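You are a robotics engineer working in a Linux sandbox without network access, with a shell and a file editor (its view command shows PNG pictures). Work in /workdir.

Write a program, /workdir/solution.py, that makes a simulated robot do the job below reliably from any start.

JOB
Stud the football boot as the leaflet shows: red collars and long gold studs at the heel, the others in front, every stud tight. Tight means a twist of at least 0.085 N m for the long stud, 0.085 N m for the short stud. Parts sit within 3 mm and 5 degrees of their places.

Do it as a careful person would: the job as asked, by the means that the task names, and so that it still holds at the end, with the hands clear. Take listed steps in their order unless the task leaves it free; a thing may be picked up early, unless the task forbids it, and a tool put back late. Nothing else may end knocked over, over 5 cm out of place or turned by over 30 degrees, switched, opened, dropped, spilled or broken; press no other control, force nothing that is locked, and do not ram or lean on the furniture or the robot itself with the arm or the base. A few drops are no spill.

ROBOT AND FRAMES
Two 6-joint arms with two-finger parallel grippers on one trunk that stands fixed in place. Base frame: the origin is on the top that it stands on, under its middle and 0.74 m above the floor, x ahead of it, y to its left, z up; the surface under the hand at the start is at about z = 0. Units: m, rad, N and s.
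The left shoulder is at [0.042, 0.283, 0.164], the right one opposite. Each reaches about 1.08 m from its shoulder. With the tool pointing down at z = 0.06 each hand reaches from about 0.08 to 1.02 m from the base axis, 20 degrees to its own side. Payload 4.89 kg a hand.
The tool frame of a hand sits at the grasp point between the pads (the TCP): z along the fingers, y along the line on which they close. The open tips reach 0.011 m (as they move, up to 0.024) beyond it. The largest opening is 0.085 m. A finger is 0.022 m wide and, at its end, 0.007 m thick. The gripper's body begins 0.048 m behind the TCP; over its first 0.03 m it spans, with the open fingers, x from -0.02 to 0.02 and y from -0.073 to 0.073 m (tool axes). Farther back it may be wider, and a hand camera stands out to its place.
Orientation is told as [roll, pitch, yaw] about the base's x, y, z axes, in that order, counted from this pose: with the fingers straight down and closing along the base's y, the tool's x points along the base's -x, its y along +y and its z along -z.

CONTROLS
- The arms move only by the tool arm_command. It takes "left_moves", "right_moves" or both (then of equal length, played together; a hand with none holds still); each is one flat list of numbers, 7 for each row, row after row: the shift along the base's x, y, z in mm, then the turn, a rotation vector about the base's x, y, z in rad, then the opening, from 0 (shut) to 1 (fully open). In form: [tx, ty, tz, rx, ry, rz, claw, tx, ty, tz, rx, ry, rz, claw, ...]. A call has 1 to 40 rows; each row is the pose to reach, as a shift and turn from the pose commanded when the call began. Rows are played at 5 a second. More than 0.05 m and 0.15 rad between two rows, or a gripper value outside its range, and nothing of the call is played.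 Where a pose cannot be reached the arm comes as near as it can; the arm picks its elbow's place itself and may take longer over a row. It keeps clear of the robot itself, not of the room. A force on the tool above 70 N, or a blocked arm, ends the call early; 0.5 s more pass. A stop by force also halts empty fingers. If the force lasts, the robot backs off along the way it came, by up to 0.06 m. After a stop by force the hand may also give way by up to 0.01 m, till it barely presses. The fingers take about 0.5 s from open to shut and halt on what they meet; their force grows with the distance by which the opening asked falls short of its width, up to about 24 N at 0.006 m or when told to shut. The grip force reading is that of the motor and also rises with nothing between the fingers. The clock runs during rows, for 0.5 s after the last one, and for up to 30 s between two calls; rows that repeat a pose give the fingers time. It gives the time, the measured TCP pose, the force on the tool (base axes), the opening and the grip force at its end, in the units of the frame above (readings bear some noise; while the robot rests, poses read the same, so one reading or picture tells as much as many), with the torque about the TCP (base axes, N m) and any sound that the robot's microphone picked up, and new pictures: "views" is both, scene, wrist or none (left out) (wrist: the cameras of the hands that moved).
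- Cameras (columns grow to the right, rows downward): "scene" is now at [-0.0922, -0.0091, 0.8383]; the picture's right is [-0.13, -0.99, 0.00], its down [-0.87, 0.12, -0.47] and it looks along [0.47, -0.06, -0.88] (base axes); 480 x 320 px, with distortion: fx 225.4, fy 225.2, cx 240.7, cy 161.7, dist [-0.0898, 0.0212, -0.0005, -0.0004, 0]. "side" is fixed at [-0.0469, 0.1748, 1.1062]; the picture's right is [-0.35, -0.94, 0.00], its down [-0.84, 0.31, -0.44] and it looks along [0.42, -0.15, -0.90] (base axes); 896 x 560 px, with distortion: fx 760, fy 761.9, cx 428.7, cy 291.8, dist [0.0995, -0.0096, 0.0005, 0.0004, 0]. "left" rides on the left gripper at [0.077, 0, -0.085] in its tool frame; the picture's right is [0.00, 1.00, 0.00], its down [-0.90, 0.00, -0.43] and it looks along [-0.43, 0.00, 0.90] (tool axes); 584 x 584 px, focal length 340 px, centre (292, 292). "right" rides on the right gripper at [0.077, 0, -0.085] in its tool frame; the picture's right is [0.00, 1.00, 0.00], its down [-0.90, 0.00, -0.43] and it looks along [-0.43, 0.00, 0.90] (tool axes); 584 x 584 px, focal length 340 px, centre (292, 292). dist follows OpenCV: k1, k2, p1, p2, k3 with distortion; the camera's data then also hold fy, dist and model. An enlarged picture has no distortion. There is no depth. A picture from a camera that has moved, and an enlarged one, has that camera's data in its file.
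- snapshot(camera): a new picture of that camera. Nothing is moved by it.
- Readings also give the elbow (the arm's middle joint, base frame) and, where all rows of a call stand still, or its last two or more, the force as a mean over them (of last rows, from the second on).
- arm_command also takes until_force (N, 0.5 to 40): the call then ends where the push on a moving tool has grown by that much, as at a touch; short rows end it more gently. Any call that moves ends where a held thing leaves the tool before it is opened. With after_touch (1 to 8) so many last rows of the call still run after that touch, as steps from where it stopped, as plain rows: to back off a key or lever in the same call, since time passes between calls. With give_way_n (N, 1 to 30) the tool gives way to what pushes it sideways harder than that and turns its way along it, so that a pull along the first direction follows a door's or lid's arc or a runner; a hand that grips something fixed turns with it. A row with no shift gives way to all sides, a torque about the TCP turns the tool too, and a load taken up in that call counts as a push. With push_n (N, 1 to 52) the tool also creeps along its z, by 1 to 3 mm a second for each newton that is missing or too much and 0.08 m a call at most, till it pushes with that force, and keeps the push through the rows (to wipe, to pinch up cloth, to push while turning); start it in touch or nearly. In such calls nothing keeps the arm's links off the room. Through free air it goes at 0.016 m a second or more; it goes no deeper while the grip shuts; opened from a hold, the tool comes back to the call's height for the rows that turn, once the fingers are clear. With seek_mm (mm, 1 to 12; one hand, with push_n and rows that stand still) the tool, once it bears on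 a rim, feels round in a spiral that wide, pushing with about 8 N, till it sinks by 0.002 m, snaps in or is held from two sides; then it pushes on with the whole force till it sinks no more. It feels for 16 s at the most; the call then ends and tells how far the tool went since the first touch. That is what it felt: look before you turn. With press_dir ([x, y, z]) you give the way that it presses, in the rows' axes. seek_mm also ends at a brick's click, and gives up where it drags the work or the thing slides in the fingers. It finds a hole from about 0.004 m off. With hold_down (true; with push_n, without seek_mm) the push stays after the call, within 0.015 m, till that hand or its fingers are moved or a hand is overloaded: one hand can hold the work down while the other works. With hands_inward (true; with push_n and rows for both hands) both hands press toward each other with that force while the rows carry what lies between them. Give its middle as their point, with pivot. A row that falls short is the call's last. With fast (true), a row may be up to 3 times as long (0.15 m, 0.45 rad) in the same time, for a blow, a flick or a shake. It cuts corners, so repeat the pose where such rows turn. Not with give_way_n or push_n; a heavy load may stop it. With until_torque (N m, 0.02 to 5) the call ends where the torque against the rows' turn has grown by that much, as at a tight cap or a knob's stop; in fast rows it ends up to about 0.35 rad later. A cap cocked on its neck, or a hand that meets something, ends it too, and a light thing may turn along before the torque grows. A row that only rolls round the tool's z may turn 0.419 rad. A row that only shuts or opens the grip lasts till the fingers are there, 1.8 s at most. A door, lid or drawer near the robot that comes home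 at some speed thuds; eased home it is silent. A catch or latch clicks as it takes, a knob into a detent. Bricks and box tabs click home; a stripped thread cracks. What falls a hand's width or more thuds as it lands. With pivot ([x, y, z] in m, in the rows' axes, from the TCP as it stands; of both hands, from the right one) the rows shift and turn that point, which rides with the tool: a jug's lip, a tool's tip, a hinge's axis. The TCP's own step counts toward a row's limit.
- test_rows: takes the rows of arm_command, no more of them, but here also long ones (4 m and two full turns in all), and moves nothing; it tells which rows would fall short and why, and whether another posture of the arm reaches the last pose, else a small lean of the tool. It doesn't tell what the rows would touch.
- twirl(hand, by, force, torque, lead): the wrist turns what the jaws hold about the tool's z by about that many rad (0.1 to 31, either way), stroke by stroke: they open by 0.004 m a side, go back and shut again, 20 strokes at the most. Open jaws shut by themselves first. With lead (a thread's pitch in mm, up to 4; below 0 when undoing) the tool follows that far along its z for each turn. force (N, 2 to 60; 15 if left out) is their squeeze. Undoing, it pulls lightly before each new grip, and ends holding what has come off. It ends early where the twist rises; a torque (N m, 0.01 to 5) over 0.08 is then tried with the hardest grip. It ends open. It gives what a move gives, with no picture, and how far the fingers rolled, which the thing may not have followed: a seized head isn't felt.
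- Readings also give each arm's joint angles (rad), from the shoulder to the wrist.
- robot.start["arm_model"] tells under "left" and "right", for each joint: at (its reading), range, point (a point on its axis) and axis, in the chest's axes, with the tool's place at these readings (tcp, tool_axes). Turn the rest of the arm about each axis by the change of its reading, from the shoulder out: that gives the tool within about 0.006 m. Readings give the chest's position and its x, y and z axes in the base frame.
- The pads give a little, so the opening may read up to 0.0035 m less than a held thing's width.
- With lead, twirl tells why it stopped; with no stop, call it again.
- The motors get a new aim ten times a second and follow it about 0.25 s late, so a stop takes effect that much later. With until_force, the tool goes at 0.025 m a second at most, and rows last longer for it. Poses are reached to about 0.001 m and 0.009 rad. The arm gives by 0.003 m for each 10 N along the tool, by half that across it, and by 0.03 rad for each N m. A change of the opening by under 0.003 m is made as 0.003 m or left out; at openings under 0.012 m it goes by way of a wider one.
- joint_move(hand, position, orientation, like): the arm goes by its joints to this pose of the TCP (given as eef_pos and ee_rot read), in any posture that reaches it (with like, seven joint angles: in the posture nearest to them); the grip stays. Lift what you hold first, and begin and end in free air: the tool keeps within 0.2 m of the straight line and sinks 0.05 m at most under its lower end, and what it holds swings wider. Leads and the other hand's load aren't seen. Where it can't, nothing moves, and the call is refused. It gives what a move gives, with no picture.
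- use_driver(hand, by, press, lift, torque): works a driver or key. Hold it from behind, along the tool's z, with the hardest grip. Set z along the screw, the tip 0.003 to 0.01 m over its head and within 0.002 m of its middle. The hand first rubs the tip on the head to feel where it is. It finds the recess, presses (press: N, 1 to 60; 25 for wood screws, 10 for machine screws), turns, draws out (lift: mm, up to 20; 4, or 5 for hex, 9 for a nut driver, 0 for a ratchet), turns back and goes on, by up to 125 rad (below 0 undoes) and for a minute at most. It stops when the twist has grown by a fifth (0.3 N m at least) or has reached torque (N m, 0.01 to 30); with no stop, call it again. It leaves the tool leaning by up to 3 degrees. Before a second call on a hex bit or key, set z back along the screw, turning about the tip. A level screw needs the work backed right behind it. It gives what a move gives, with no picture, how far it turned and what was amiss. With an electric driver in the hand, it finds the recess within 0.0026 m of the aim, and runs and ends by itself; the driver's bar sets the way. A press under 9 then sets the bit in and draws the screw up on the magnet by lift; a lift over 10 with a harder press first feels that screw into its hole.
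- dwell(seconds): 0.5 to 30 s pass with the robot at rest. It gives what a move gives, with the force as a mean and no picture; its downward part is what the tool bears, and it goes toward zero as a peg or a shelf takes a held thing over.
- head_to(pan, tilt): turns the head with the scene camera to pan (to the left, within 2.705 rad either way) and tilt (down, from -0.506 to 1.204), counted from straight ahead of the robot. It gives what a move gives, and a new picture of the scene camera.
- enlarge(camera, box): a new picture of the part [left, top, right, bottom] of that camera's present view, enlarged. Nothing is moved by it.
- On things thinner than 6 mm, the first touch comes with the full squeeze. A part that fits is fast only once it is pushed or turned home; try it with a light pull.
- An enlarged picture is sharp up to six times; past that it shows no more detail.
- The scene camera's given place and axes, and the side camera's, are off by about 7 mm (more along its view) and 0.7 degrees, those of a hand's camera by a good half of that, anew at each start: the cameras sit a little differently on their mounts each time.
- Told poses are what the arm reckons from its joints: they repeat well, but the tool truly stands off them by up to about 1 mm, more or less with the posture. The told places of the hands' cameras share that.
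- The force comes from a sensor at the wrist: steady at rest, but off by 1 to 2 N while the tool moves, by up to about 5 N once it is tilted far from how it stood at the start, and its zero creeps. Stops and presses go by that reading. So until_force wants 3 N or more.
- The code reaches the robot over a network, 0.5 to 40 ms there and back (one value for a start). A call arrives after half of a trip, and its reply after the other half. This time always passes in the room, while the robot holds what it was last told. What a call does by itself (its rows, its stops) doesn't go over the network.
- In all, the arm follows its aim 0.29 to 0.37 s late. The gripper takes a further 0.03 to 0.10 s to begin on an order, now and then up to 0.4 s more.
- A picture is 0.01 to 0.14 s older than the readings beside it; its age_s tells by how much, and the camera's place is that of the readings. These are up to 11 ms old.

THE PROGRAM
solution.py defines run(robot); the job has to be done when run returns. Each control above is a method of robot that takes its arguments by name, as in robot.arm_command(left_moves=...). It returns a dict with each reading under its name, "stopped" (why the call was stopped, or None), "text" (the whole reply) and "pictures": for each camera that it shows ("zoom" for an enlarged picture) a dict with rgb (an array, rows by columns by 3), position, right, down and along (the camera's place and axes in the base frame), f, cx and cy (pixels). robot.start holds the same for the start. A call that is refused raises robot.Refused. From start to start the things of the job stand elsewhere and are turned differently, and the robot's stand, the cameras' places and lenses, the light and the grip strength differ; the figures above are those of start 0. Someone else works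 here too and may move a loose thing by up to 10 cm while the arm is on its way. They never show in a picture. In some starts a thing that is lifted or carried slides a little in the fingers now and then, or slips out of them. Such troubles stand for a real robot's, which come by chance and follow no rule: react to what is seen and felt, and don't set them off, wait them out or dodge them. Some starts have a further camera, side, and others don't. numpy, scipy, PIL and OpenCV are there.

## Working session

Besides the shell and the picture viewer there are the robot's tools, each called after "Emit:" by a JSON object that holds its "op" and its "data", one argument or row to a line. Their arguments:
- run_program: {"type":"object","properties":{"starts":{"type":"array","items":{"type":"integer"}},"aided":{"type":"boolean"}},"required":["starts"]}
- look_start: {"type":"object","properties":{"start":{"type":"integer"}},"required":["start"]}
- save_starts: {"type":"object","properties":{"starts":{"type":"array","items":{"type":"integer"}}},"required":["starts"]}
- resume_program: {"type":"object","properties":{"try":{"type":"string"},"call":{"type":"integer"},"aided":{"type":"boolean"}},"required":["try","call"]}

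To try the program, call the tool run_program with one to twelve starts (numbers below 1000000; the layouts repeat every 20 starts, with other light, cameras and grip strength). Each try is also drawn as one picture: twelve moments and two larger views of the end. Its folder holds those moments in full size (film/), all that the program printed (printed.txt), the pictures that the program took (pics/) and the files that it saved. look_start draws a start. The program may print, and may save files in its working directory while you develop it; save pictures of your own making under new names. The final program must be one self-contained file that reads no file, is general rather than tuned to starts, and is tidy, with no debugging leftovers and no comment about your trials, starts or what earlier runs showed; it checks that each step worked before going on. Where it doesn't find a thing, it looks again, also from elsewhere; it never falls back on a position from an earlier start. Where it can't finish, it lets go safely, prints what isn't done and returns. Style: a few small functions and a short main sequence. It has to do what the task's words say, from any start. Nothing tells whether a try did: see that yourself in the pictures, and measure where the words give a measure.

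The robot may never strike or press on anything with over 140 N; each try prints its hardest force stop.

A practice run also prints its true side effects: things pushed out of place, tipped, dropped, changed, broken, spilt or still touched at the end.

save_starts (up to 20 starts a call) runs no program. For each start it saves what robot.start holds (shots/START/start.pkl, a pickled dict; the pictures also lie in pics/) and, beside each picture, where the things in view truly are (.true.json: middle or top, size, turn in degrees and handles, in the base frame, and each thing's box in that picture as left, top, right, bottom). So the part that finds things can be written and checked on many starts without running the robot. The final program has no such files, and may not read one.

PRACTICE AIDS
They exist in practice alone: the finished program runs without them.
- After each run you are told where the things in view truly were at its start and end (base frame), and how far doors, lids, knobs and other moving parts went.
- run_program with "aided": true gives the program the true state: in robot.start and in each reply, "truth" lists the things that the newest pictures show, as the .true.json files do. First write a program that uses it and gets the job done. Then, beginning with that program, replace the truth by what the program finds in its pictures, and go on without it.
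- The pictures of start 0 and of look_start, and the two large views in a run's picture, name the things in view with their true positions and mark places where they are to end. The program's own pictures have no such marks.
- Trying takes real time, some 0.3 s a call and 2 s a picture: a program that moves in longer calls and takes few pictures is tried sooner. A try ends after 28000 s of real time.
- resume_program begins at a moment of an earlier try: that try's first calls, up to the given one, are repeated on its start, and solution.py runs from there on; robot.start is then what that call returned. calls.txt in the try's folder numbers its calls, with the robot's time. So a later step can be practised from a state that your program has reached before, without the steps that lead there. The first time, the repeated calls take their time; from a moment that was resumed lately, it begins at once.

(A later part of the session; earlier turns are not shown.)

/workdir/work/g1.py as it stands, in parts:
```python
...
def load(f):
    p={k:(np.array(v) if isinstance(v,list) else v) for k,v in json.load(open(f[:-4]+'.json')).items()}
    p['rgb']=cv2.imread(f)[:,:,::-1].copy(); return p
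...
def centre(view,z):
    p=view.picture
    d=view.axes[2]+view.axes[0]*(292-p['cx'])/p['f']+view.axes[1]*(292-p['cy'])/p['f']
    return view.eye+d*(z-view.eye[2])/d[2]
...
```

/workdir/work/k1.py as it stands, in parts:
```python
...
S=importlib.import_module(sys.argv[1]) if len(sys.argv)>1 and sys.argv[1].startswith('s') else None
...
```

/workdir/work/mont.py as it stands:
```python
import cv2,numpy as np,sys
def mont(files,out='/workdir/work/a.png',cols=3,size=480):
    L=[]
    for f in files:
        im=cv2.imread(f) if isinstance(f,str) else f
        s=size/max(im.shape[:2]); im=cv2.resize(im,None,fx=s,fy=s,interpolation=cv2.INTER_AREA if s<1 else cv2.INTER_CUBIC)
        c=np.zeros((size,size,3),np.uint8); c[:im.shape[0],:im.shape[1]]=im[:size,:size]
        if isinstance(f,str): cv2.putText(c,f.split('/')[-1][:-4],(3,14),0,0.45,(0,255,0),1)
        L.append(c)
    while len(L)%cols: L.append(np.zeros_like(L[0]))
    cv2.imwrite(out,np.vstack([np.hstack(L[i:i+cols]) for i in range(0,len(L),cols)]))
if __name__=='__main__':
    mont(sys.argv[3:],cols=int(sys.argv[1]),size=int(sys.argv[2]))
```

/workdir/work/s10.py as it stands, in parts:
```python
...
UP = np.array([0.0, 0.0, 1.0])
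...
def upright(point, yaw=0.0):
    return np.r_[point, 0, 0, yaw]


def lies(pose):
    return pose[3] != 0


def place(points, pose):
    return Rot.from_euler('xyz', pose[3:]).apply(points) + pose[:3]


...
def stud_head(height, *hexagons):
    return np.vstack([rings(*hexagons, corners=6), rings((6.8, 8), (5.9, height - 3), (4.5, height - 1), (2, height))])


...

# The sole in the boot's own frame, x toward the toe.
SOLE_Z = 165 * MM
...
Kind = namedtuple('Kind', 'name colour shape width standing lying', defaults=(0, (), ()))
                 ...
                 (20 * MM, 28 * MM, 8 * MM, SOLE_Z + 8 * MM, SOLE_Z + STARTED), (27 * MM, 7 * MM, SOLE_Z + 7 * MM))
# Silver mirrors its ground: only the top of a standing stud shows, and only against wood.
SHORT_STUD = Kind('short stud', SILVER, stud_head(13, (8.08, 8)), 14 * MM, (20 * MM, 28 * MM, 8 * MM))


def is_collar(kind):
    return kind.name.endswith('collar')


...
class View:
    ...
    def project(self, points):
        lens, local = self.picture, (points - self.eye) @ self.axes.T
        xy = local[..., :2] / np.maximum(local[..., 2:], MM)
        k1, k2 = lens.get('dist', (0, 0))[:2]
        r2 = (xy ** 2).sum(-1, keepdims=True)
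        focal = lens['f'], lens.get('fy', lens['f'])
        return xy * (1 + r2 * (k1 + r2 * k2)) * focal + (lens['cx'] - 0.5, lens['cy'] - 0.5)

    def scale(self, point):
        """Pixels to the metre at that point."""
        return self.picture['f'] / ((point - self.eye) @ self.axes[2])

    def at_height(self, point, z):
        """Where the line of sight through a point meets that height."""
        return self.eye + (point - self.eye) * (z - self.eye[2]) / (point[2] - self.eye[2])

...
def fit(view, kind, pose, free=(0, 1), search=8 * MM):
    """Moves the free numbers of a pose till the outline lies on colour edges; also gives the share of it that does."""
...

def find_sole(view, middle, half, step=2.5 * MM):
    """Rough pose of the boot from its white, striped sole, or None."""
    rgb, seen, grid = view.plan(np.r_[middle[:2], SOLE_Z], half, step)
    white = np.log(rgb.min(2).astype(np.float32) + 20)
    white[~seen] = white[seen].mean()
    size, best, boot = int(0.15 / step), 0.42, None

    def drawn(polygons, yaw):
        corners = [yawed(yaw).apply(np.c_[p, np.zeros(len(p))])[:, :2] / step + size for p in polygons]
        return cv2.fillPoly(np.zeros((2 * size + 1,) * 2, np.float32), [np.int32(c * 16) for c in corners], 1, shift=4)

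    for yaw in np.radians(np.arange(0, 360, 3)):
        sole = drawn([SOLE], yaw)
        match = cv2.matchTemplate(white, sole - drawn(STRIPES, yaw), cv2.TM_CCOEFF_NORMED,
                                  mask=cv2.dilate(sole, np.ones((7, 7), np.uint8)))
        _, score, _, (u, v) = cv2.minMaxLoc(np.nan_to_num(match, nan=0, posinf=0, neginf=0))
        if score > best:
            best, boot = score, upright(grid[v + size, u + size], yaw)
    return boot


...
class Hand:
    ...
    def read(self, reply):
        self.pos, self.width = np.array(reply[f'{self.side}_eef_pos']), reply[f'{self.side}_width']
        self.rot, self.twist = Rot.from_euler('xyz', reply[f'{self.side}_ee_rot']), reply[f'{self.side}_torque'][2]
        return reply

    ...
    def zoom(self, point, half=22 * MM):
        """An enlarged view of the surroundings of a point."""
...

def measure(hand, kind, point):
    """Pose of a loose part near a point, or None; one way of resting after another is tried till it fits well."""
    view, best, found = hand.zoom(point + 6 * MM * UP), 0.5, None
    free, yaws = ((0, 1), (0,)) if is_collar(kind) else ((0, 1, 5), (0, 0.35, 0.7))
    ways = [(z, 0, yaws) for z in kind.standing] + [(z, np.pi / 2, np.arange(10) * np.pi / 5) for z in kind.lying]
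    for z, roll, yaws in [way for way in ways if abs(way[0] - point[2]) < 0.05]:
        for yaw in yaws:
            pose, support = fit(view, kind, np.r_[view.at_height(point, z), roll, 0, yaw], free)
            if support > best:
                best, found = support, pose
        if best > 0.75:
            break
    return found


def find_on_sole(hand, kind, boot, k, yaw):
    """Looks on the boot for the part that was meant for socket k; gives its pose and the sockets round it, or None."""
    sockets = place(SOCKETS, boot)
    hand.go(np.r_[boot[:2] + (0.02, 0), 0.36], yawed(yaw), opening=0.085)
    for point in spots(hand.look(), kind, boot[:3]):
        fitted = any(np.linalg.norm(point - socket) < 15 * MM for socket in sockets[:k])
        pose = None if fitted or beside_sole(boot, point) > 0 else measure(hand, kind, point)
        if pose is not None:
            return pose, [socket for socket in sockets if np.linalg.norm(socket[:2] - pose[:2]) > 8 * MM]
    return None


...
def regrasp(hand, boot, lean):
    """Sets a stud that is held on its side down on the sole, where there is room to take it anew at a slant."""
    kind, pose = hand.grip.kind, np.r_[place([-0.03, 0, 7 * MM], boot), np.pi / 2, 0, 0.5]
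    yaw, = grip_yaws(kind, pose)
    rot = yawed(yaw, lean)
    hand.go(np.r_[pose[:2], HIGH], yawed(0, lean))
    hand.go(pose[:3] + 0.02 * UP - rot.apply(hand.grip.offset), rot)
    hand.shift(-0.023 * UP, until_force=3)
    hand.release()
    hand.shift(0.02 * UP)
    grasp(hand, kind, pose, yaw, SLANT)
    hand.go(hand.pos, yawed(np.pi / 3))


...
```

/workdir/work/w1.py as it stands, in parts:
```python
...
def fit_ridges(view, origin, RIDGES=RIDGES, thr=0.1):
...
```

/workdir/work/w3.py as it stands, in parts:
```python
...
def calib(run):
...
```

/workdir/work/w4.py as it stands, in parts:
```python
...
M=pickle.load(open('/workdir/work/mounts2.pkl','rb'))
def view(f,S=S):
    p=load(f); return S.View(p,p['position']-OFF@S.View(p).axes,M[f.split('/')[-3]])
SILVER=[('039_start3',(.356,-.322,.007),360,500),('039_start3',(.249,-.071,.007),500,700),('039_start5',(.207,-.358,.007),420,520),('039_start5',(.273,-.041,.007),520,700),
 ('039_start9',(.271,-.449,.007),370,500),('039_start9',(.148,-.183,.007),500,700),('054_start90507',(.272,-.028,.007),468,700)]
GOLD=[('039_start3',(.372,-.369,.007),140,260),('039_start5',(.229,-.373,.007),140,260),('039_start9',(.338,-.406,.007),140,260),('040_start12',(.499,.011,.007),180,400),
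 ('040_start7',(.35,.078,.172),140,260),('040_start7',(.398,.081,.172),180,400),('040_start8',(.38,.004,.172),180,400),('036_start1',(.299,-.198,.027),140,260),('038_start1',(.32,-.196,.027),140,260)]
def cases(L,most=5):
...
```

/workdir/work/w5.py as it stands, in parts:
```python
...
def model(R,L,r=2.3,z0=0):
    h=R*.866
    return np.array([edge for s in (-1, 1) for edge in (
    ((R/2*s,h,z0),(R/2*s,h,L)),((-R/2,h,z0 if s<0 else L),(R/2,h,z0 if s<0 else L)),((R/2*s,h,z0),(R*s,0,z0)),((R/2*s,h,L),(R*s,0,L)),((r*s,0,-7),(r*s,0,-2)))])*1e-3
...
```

```bash
cd /workdir/work && cat > w6.py <<'EOF'
from w4 import *
from w5 import model
import cv2
MM=1e-3
RIDGES=model(8.08,8.6)
def fit_lying(view, origin, variants):
    per_mm = view.scale(origin) * MM
    image = cv2.GaussianBlur(np.log(view.rgb + np.float32(10)), (0, 0), max(0.7, 0.1 * per_mm))
    ticks = np.arange(-10, 10, 0.25) * per_mm
    shifts = np.stack(np.meshgrid(ticks, ticks), -1).reshape(-1, 1, 2)
    points = np.linspace(RIDGES[:, 0], RIDGES[:, 1], 6)[1:-1]
    best={k:(-9,) for k in variants}
    for yaw in np.radians(np.arange(0, 360, 4)):
        pose = np.r_[origin, np.pi / 2, 0, yaw]
        px = view.project(S.place(points.reshape(-1,3), pose))
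        t = px[:10] - px[-10:]; t = np.tile(t / np.linalg.norm(t, axis=1, keepdims=True), (4, 1)) * 0.22 * per_mm
        def step(d):
            a, b = (cv2.remap(image, np.float32(px + shifts + s * d), None, cv2.INTER_LINEAR, borderMode=cv2.BORDER_REPLICATE) for s in (-1, 1))
            d=abs(a-b); return np.maximum(np.maximum(d[...,0],d[...,1]),d[...,2])
        across, along = step(t @ [[0,-1],[1,0]]), step(t)
        for k in variants:
            score = np.clip((across - k[0]*along) / k[1], 0, 1).mean(1)
            if score.max() > best[k][0]:
                p=pose.copy(); p[:3] = view.at_height(origin + shifts[score.argmax(), 0] @ view.axes[:2] / per_mm * MM, origin[2])
                best[k] = float(score.max()), p
    return best
V=[(0,.1),(0,.2),(1,.06),(1,.12),(2,.06),(2,.12),(3,.1)]
def job(a):
    f,t,h=a; v=view(f)
    pt=np.array(t)+(0.002,-0.002,0.003) if t is not None else centre(v,.02)
    return a,[fit_lying(v,v.at_height(pt,z),V) for z in ((.007,.027) if pt[2]<.1 else (.172,))]
if __name__=='__main__':
    P=cases(SILVER,3)+cases(GOLD,2)
    allpos={c[0] for c in cases(SILVER,99)+cases(GOLD,99)}
    N=[]
    for run,a in (('054_start90507',468),('039_start3',360),('039_start5',420),('039_start9',370),('035_start81301',135)):
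        L=[f for f in sorted(glob.glob(f'/workdir/runs/{run}/pics/*zoom.png')) if int(os.path.basename(f)[:3])>=a and f not in allpos]
        N+=[(f,None,0) for f in L[::max(1,len(L)//14)]]
    t=time.time(); O=Pool(4).map(job,P+N); print(time.time()-t,len(P),len(N))
    pickle.dump(O,open('w6.pkl','wb'))
EOF
timeout 570 python3 w6.py; cat > w7.py <<'EOF'
import pickle,numpy as np
O=pickle.load(open('/workdir/work/w6.pkl','rb'))
for k in O[0][1][0]:
    P=[(a,[b[k] for b in B]) for a,B in O if a[1] is not None]; N=[(a,[b[k] for b in B]) for a,B in O if a[1] is None]
    ref={}
    for a,B in P: ref.setdefault(a[1],[]).append(B[0][1][5])
    bad=sum(abs((y-np.median(Y)+np.pi)%(2*np.pi)-np.pi)>.3 for Y in ref.values() for y in Y)
    lev=[B[0][0]-B[1][0] for a,B in P if len(B)>1]
    print(k,'pos',np.round(sorted(B[0][0] for a,B in P)[:5],2),round(np.median([B[0][0] for a,B in P]),2),'badyaw',bad,'wrong level',sum(l<0 for l in lev),'neg',np.round(sorted(max(b[0] for b in B) for a,B in N)[::-1][:9],2))
EOF
python3 w7.py
```

```text
265.5036025047302 46 80
(0, 0.1) pos [0.8  0.81 0.82 0.82 0.84] 0.9 badyaw 7 wrong level 0 neg [0.97 0.95 0.93 0.9  0.89 0.87 0.87 0.82 0.82]
(0, 0.2) pos [0.62 0.65 0.67 0.68 0.69] 0.77 badyaw 6 wrong level 1 neg [0.88 0.84 0.83 0.8  0.72 0.71 0.7  0.69 0.69]
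(1, 0.06) pos [0.74 0.75 0.76 0.76 0.76] 0.84 badyaw 6 wrong level 0 neg [0.89 0.88 0.82 0.76 0.74 0.72 0.71 0.71 0.7 ]
(1, 0.12) pos [0.65 0.66 0.67 0.67 0.68] 0.76 badyaw 5 wrong level 1 neg [0.82 0.78 0.73 0.73 0.64 0.63 0.63 0.62 0.62]
(2, 0.06) pos [0.63 0.66 0.67 0.67 0.67] 0.75 badyaw 8 wrong level 1 neg [0.8  0.77 0.69 0.63 0.63 0.62 0.61 0.6  0.6 ]
(2, 0.12) pos [0.56 0.56 0.58 0.58 0.59] 0.68 badyaw 9 wrong level 1 neg [0.69 0.69 0.61 0.59 0.58 0.54 0.54 0.54 0.52]
(3, 0.1) pos [0.5  0.52 0.53 0.54 0.55] 0.64 badyaw 15 wrong level 0 neg [0.65 0.64 0.55 0.53 0.53 0.51 0.51 0.5  0.48]
```

```bash
cd /workdir/work && cat > w8.py <<'EOF'
from w4 import *
from w6 import RIDGES
from mont import mont
import cv2
O=pickle.load(open('/workdir/work/w6.pkl','rb')); k=(1,.06)
def draw(f,s,p):
    v=view(f); c=v.project(p[:3]); h=int(v.scale(p[:3])*0.02); kk=300/(2*h)
    im=cv2.warpAffine(v.rgb[:,:,::-1].copy(),np.array([[kk,0,-(c[0]-h)*kk],[0,kk,-(c[1]-h)*kk]]),(300,300),flags=cv2.INTER_CUBIC)
    for e in RIDGES:
        q=(v.project(S.place(e,p))-(c-h))*kk; cv2.line(im,tuple(np.int32(q[0])),tuple(np.int32(q[1])),(0,255,0),1)
    cv2.putText(im,f'{f[-20:-9]} {s:.2f}',(3,16),0,0.6,(0,0,255),2); return im
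N=sorted([(max([b[k] for b in B],key=lambda r:r[0]),a[0]) for a,B in O if a[1] is None],key=lambda r:-r[0][0])[:10]
P=[(a,B[0][k]) for a,B in O if a[1] is not None]; ref={}
for a,b in P: ref.setdefault(a[1],[]).append(b[1][5])
bad=[(b,a[0]) for a,b in P if abs((b[1][5]-np.median(ref[a[1]])+np.pi)%(2*np.pi)-np.pi)>.3]
print({t:np.degrees(Y).round().tolist() for t,Y in ref.items()})
mont([draw(f,*b) for b,f in N+bad],cols=6,size=240)
EOF
python3 w8.py
```

```text
{(0.356, -0.322, 0.007): [200.0, 200.0, 200.0, 200.0, 200.0, 200.0, 200.0, 200.0], (0.249, -0.071, 0.007): [20.0, 20.0, 20.0], (0.207, -0.358, 0.007): [160.0, 160.0, 160.0], (0.273, -0.041, 0.007): [40.0, 40.0, 40.0, 40.0, 220.0, 220.0, 40.0], (0.271, -0.449, 0.007): [340.0, 340.0, 340.0], (0.148, -0.183, 0.007): [164.0, 164.0, 164.0], (0.272, -0.028, 0.007): [48.0, 48.0, 48.0, 44.0, 44.0], (0.372, -0.369, 0.007): [144.0, 324.0], (0.229, -0.373, 0.007): [104.0, 104.0], (0.338, -0.406, 0.007): [308.0, 308.0], (0.499, 0.011, 0.007): [80.0, 260.0], (0.35, 0.078, 0.172): [344.0, 348.0], (0.398, 0.081, 0.172): [280.0, 280.0], (0.38, 0.004, 0.172): [268.0, 272.0]}
```

View /workdir/work/a.png

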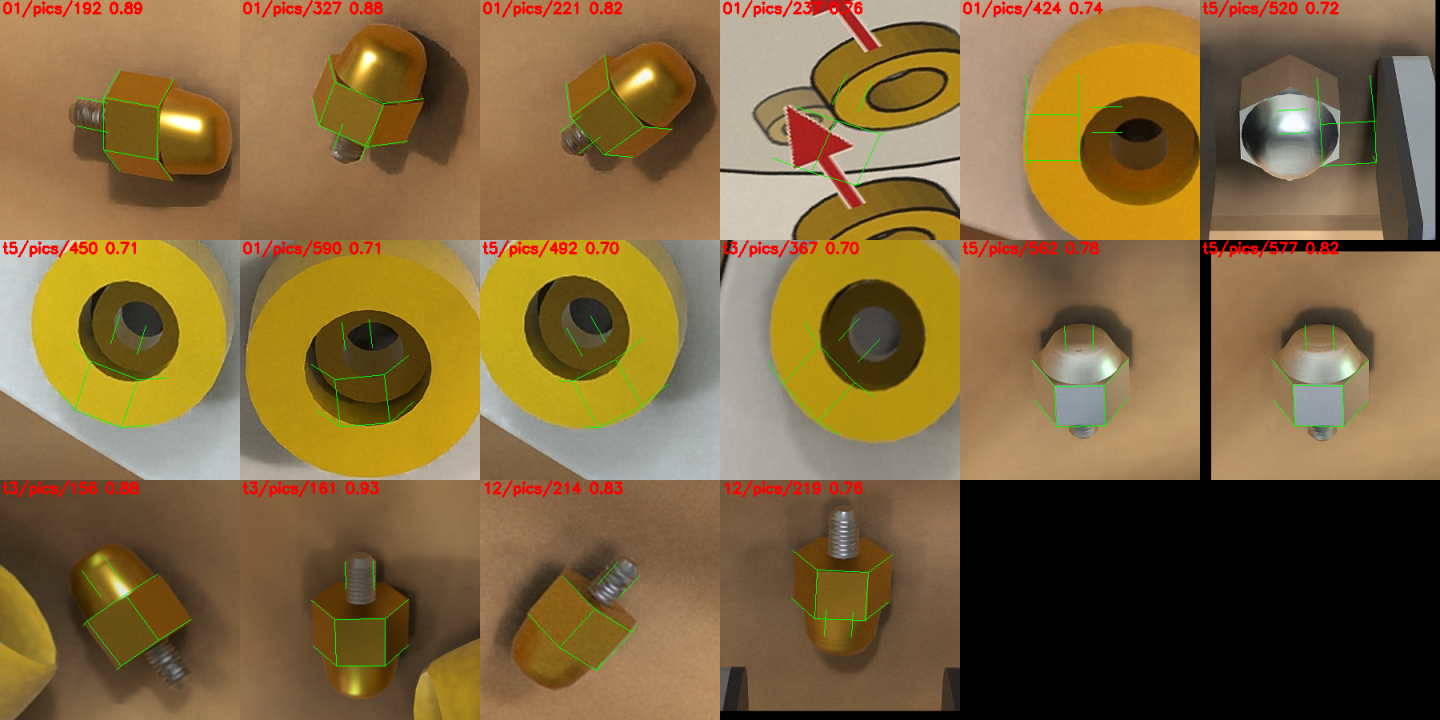

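```bash
cd /workdir/work && cp s9.py s10.py && python3 - <<'EOF'
p='/workdir/work/s10.py'
s=open(p).read()
def rep(a,b):
    global s
    assert s.count(a)==1,a; s=s.replace(a,b)
rep('''# The sole in the boot's own frame''','''# The edges that show on a lying stud, from end to end: those of its hexagon's upper flats and its shank's sides.
RIDGES = np.array([edge for s in (-1, 1) for edge in (
    ((4.04 * s, 7, 0), (4.04 * s, 7, 8.6)), ((-4.04, 7, 4.3 + 4.3 * s), (4.04, 7, 4.3 + 4.3 * s)),
    ((4.04 * s, 7, 0), (8.08 * s, 0, 0)), ((4.04 * s, 7, 8.6), (8.08 * s, 0, 8.6)),
    ((2.3 * s, 0, -7), (2.3 * s, 0, -2)))]) * MM

# The sole in the boot's own frame''')
rep('''# Silver mirrors its ground: only the top of a standing stud shows, and only against wood.
SHORT_STUD = Kind('short stud', SILVER, stud_head(13, (8.08, 8)), 14 * MM, (20 * MM, 28 * MM, 8 * MM))
''','''# Silver mirrors its ground: only what faces up shows its colour, and only against wood.
SHORT_STUD = Kind('short stud', SILVER, stud_head(13, (8.08, 8)), 14 * MM,
                  (20 * MM, 28 * MM, 8 * MM), (27 * MM, 7 * MM))
''')
rep('''def find_sole(view''','''def fit_ridges(view, origin):
    """Pose of a stud that lies near origin, by its edges whatever their colour; also gives how well they show."""
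    per_mm, best = view.scale(origin) * MM, (None, 0)
    image = cv2.GaussianBlur(np.log(view.rgb + np.float32(10)), (0, 0), max(0.7, 0.1 * per_mm))
    shifts = np.mgrid[-10:10:0.25, -10:10:0.25].T.reshape(-1, 1, 2)

    def contrast(at, way):
        sides = [cv2.remap(image, np.float32(at + gap * per_mm * way), None, cv2.INTER_LINEAR,
                           borderMode=cv2.BORDER_REPLICATE) for gap in (-0.22, 0.22)]
        return np.maximum.reduce(cv2.split(cv2.absdiff(*sides)))

    for yaw in np.radians(np.arange(0, 360, 4)):
        starts, ends = (view.project(place(RIDGES[:, end], lying(origin, yaw))) for end in (0, 1))
        along = np.tile((ends - starts) / np.linalg.norm(ends - starts, axis=1, keepdims=True), (4, 1))
        at = np.linspace(starts, ends, 6)[1:-1].reshape(-1, 2) + shifts * per_mm
        support = np.clip((contrast(at, along @ [[0, -1], [1, 0]]) - contrast(at, along)) / 0.06, 0, 1).mean(1) ** 2
        if support.max() > best[1]:
            seen = origin + MM * shifts[support.argmax(), 0] @ view.axes[:2]
            best = lying(view.at_height(seen, origin[2]), yaw), support.max()
    return best


def find_sole(view''')
rep('''def lies(pose):''','''def lying(point, yaw):
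    return np.r_[point, np.pi / 2, 0, yaw]


def lies(pose):''')
a=s.index('def measure(hand'); b=s.index('def find_on_sole')
s=s[:a]+'''def fit_resting(view, kind, origin, way):
    """The best fit of a part that is upright or lying near origin."""
    if is_collar(kind):
        return fit(view, kind, upright(origin))
    if kind is SHORT_STUD and way is lying:
        return fit_ridges(view, origin)
    yaws = (0, 0.35, 0.7) if way is upright else np.arange(10) * np.pi / 5
    return max((fit(view, kind, way(origin, yaw), free=(0, 1, 5)) for yaw in yaws), key=lambda found: found[1])


def measure(hand, kind, point):
    """Pose of a loose part near a point, or None; one way of resting after another is tried till it fits well."""
    view, best, found = hand.zoom(point + 6 * MM * UP), 0.5, None
    for way, z in [(upright, z) for z in kind.standing] + [(lying, z) for z in kind.lying]:
        if best <= 0.75 and abs(z - point[2]) < 0.05:
            pose, support = fit_resting(view, kind, view.at_height(point, z), way)
            if support > best:
                best, found = support, pose
    return found


'''+s[b:]
rep('''np.r_[place([-0.03, 0, 7 * MM], boot), np.pi / 2, 0, 0.5]''','''lying(place([-0.03, 0, 7 * MM], boot), 0.5)''')
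open(p,'w').write(s)
EOF
awk 'length>120' s10.py
cat > w9.py <<'EOF'
from w4 import *
from w3 import calib
K=S.SHORT_STUD
def ways(v,pt):
    st=[]
    for z in K.standing:
        st.append(round(float(S.fit_resting(v,K,v.at_height(pt,z),S.upright)[1]),2))
        if st[-1]>.75: return st,None
    return st,[round(float(S.fit_resting(v,K,v.at_height(pt,z),S.lying)[1]),2) for z in K.lying]
def pos(a):
    f,t,h=a; return f.split('/')[3][4:]+'/'+f.split('/')[-1][:3],round(float(h),2),ways(view(f),np.array(t)+(0.002,-0.002,0.006))
def run(d):
    r=os.path.basename(d); M[r]=calib(r)[1]
    P=sorted(glob.glob(d+'/pics/*.png')); last=max(i for i,f in enumerate(P) if f.endswith('left.png')); out=[]
    P=P[last:]; P=P[min(i for i,f in enumerate(P) if f.endswith('right.png')):]
    for f in P:
        if 'zoom' in f:
            v=view(f); c=centre(v,.026); c[2]=.02
            if v.eye[2]>.36 or .16<v.eye[2]<.23:
                out.append((r[4:]+'/'+f.split('/')[-1][:3],round(float(v.eye[2]),2),ways(v,c)))
    return out
if __name__=='__main__':
    t=time.time()
    print([(o[1],max(o[2][0]),o[2][1]) for o in Pool(4).map(pos,cases(SILVER,3))], time.time()-t)
    D=[d for d in sorted(glob.glob('/workdir/runs/042_*')+glob.glob('/workdir/runs/05[34]_*')) if '90507' not in d]
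    O=sum(Pool(4).map(run,D),[]); print(len(O))
    for o in O:
        if o[2][1]: print(o)
EOF
timeout 575 python3 w9.py
```

```text
[(0.38, 0.39, [0.54, 0.72]), (0.41, 0.32, [0.6, 0.73]), (0.41, 0.54, [0.58, 0.71]), (0.18, 0.47, [0.39, 0.77]), (0.12, 0.44, [0.38, 0.67]), (0.16, 0.38, [0.3, 0.66]), (0.18, 0.5, [0.3, 0.74]), (0.18, 0.53, [0.3, 0.79]), (0.38, 0.32, [0.62, 0.75]), (0.41, 0.31, [0.55, 0.72]), (0.41, 0.44, [0.62, 0.74]), (0.39, 0.39, [0.53, 0.67]), (0.41, 0.32, [0.53, 0.57]), (0.39, 0.33, [0.53, 0.69]), (0.38, 0.53, [0.59, 0.75]), (0.39, 0.57, [0.65, 0.8]), (0.39, 0.56, [0.62, 0.74]), (0.17, 0.44, [0.36, 0.65]), (0.14, 0.4, [0.31, 0.63]), (0.17, 0.46, [0.34, 0.62]), (0.16, 0.46, [0.31, 0.63]), (0.38, 0.42, [0.51, 0.74]), (0.41, 0.35, [0.44, 0.65]), (0.41, 0.35, [0.42, 0.64]), (0.41, 0.35, [0.5, 0.58]), (0.41, 0.32, [0.5, 0.58]), (0.41, 0.36, [0.47, 0.61]), (0.37, 0.53, [0.53, 0.71]), (0.37, 0.49, [0.62, 0.73]), (0.4, 0.31, [0.64, 0.7]), (0.15, 0.4, [0.36, 0.75]), (0.15, 0.4, [0.36, 0.73])] 73.48168587684631
236
('start64024/459', 0.39, ([0.33, 0.33, 0.29], [0.2, 0.2]))
('start64034/398', 0.39, ([0.36, 0.35, 0.36], [0.22, 0.22]))
('start64034/477', 0.39, ([0.35, 0.35, 0.35], [0.23, 0.22]))
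('start64039/484', 0.36, ([0.39, 0.43, 0.43], [0.37, 0.33]))
('start90501/418', 0.38, ([0.36, 0.35, 0.35], [0.21, 0.19]))
```

```bash
cd /workdir; ls -la; ls work; cmp solution.py work/s9.py && echo same; wc -l work/s9.py work/s10.py; cat work/mk3.sh; cat work/inj3.py
```

```text
total 60
drwxr-xr-x   7 agent agent  4096 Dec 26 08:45 .
drwxr-xr-x  22 root  root   4096 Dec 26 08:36 ..
drwxr-xr-x   2 agent agent  4096 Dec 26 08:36 pics
drwxr-xr-x 190 agent agent  4096 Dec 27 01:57 runs
drwxr-xr-x  22 agent agent  4096 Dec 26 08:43 shots
-rw-r--r--   1 agent agent 30380 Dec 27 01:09 solution.py
drwxr-xr-x   3 agent agent  4096 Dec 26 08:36 start0
drwxr-xr-x   3 agent agent  4096 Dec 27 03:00 work
__pycache__
a.png
b.png
ba1.py
base.py
c004.pkl
calib_log.py
core.py
dev.py
dev2.py
dev2q.py
e1.py
g1.py
g2.py
g3.py
g4.py
g5.py
g5a.txt
g_s1.pkl
g_s2.pkl
h1.py
h2.py
h3.py
h4.py
h5.py
h6.py
hand.py
inj2.py
inj3.py
inject.py
k1.py
k2.py
k3.py
k4.py
layouts.pkl
lg.py
lying_short.pkl
m2.py
mk.sh
mk3.sh
mont.py
mounts.pkl
mounts2.pkl
o1.py
o2.py
o3.py
ov.py
probe.py
probe1.py
probe2.py
probe3.py
probe4.py
probe5.py
probe6.py
resume_head.py
s1.py
s10.py
s2.py
s3.py
s4.py
s5.py
s6.py
s7.py
s8.py
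s9.py
scenes0.png
scenes1.png
sole.png
t.py
t1.py
t2.py
t3.py
t4.py
v1.py
v2.py
v3.py
w1.py
w2.py
w3.py
w4.py
w5.py
w6.pkl
w6.py
w7.py
w8.py
w9.py
same
  638 work/s9.py
  677 work/s10.py
 1315 total
#!/bin/bash
python3 - "$1" "$2" "${3:-0}" <<'Q'
import sys
open('/workdir/solution.py','w').write(open(sys.argv[1]).read()+open('/workdir/work/inj3.py').read().replace('PLAN',sys.argv[2]).replace('LOG',sys.argv[3]))
Q


# ---- test harness: only some sockets, with drops ----
_lower, _seen, _shift = lower, {}, Hand.shift
JOB, DROPS = PLAN
def _truth(hand, names):
    r = hand.robot.snapshot(camera=hand.side)
    return sorted(([u for u in r['truth'] if u['name'].endswith(names)]), key=lambda u: np.linalg.norm((np.array(u['centre']) - hand.pos)[:2]))
def shift(h, *a, **k):
    r = _shift(h, *a, **k)
    if _seen.get('log'): print('     ', h.pos.round(4), h.rot.as_euler('ZYX').round(2), h.width, {x: y for x, y in k.items() if x != 'pivot'}, (r or '')[:90])
    return r
Hand.shift = shift
_tighten = tighten
def tighten(hand):
    _seen['log'] = 0
    ok = _tighten(hand); print('   tight', ok, _truth(hand, 'stud')[0]); return ok
def lower(hand, boot, k, target, favoured, roll=0.0):
    key = (hand.grip.kind.name, k)
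    if key in DROPS and key not in _seen:
        _seen[key] = 1
        how, a, h = DROPS[key]
        before = [t for c in ('scene', hand.side) for t in hand.robot.snapshot(camera=c)['truth']]
        socket = place(SOCKETS, boot)[k]
        start = hand.part()
        if how == 'way': goal = start + (boot[:3] - start) * a
        else:
            hand.go(np.r_[boot[:2], HIGH]); goal = boot[:3] + (socket - boot[:3]) * a
        rot = yawed(0, hand.grip.lean + (0.5 if how == 'tip' else 0))
        hand.go(np.r_[goal[:2], HIGH] - rot.apply(hand.grip.offset) * (1, 1, 0), rot)
        if h: hand.go(np.r_[goal[:2], SOLE_Z + h] - rot.apply(hand.grip.offset), rot)
        hand.shift(opening=0.04); hand.shift(); hand.shift(opening=0); hand.rise()
        T = _truth(hand, ('collar' if is_collar(hand.grip.kind) else 'stud'))
        T = [t for c in ('scene', hand.side) for t in hand.robot.snapshot(camera=c)['truth'] if t['name'] == key[0] and (t['tilt'] > 5 or not any(np.linalg.norm(np.array(t['centre']) - u['centre']) < 0.004 for u in before))]
        print('DROP', key, DROPS[key], 'at', goal.round(3), [(t['centre'], t['tilt'], t['yaw']) for t in T[:1]])
        _seen['only'] = np.array(T[0]['centre']) if T else None
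        _seen['log'] = LOG
        raise Trouble('it slipped out')
    return _lower(hand, boot, k, target, favoured, roll)
_mount = mount
def mount(hand, kind, boot, k):
    ok = k not in JOB or _mount(hand, kind, boot, k)
    _seen['log'] = 0; _seen['only'] = None
    return ok
_measure, _fit, _screw = measure, fit, screw_down
def fit(*a, **k):
    r = _fit(*a, **k); _seen.setdefault('fits', []).append(r[1]); return r
def measure(hand, kind, point):
    only = _seen.get('only')
    if only is not None and point[2] < 0.1 and np.linalg.norm((point - only)[:2]) > 0.025: return None
    _seen['fits'] = []
    r = _measure(hand, kind, point)
    if only is not None and r is not None: print('   m', point.round(3), None if r is None else r.round(3), round(max(_seen['fits'] or [0]), 2))
    return r
def screw_down(hand, socket):
    return _screw(hand, socket) if FULL else (print('   started') or False)
FULL = False
```

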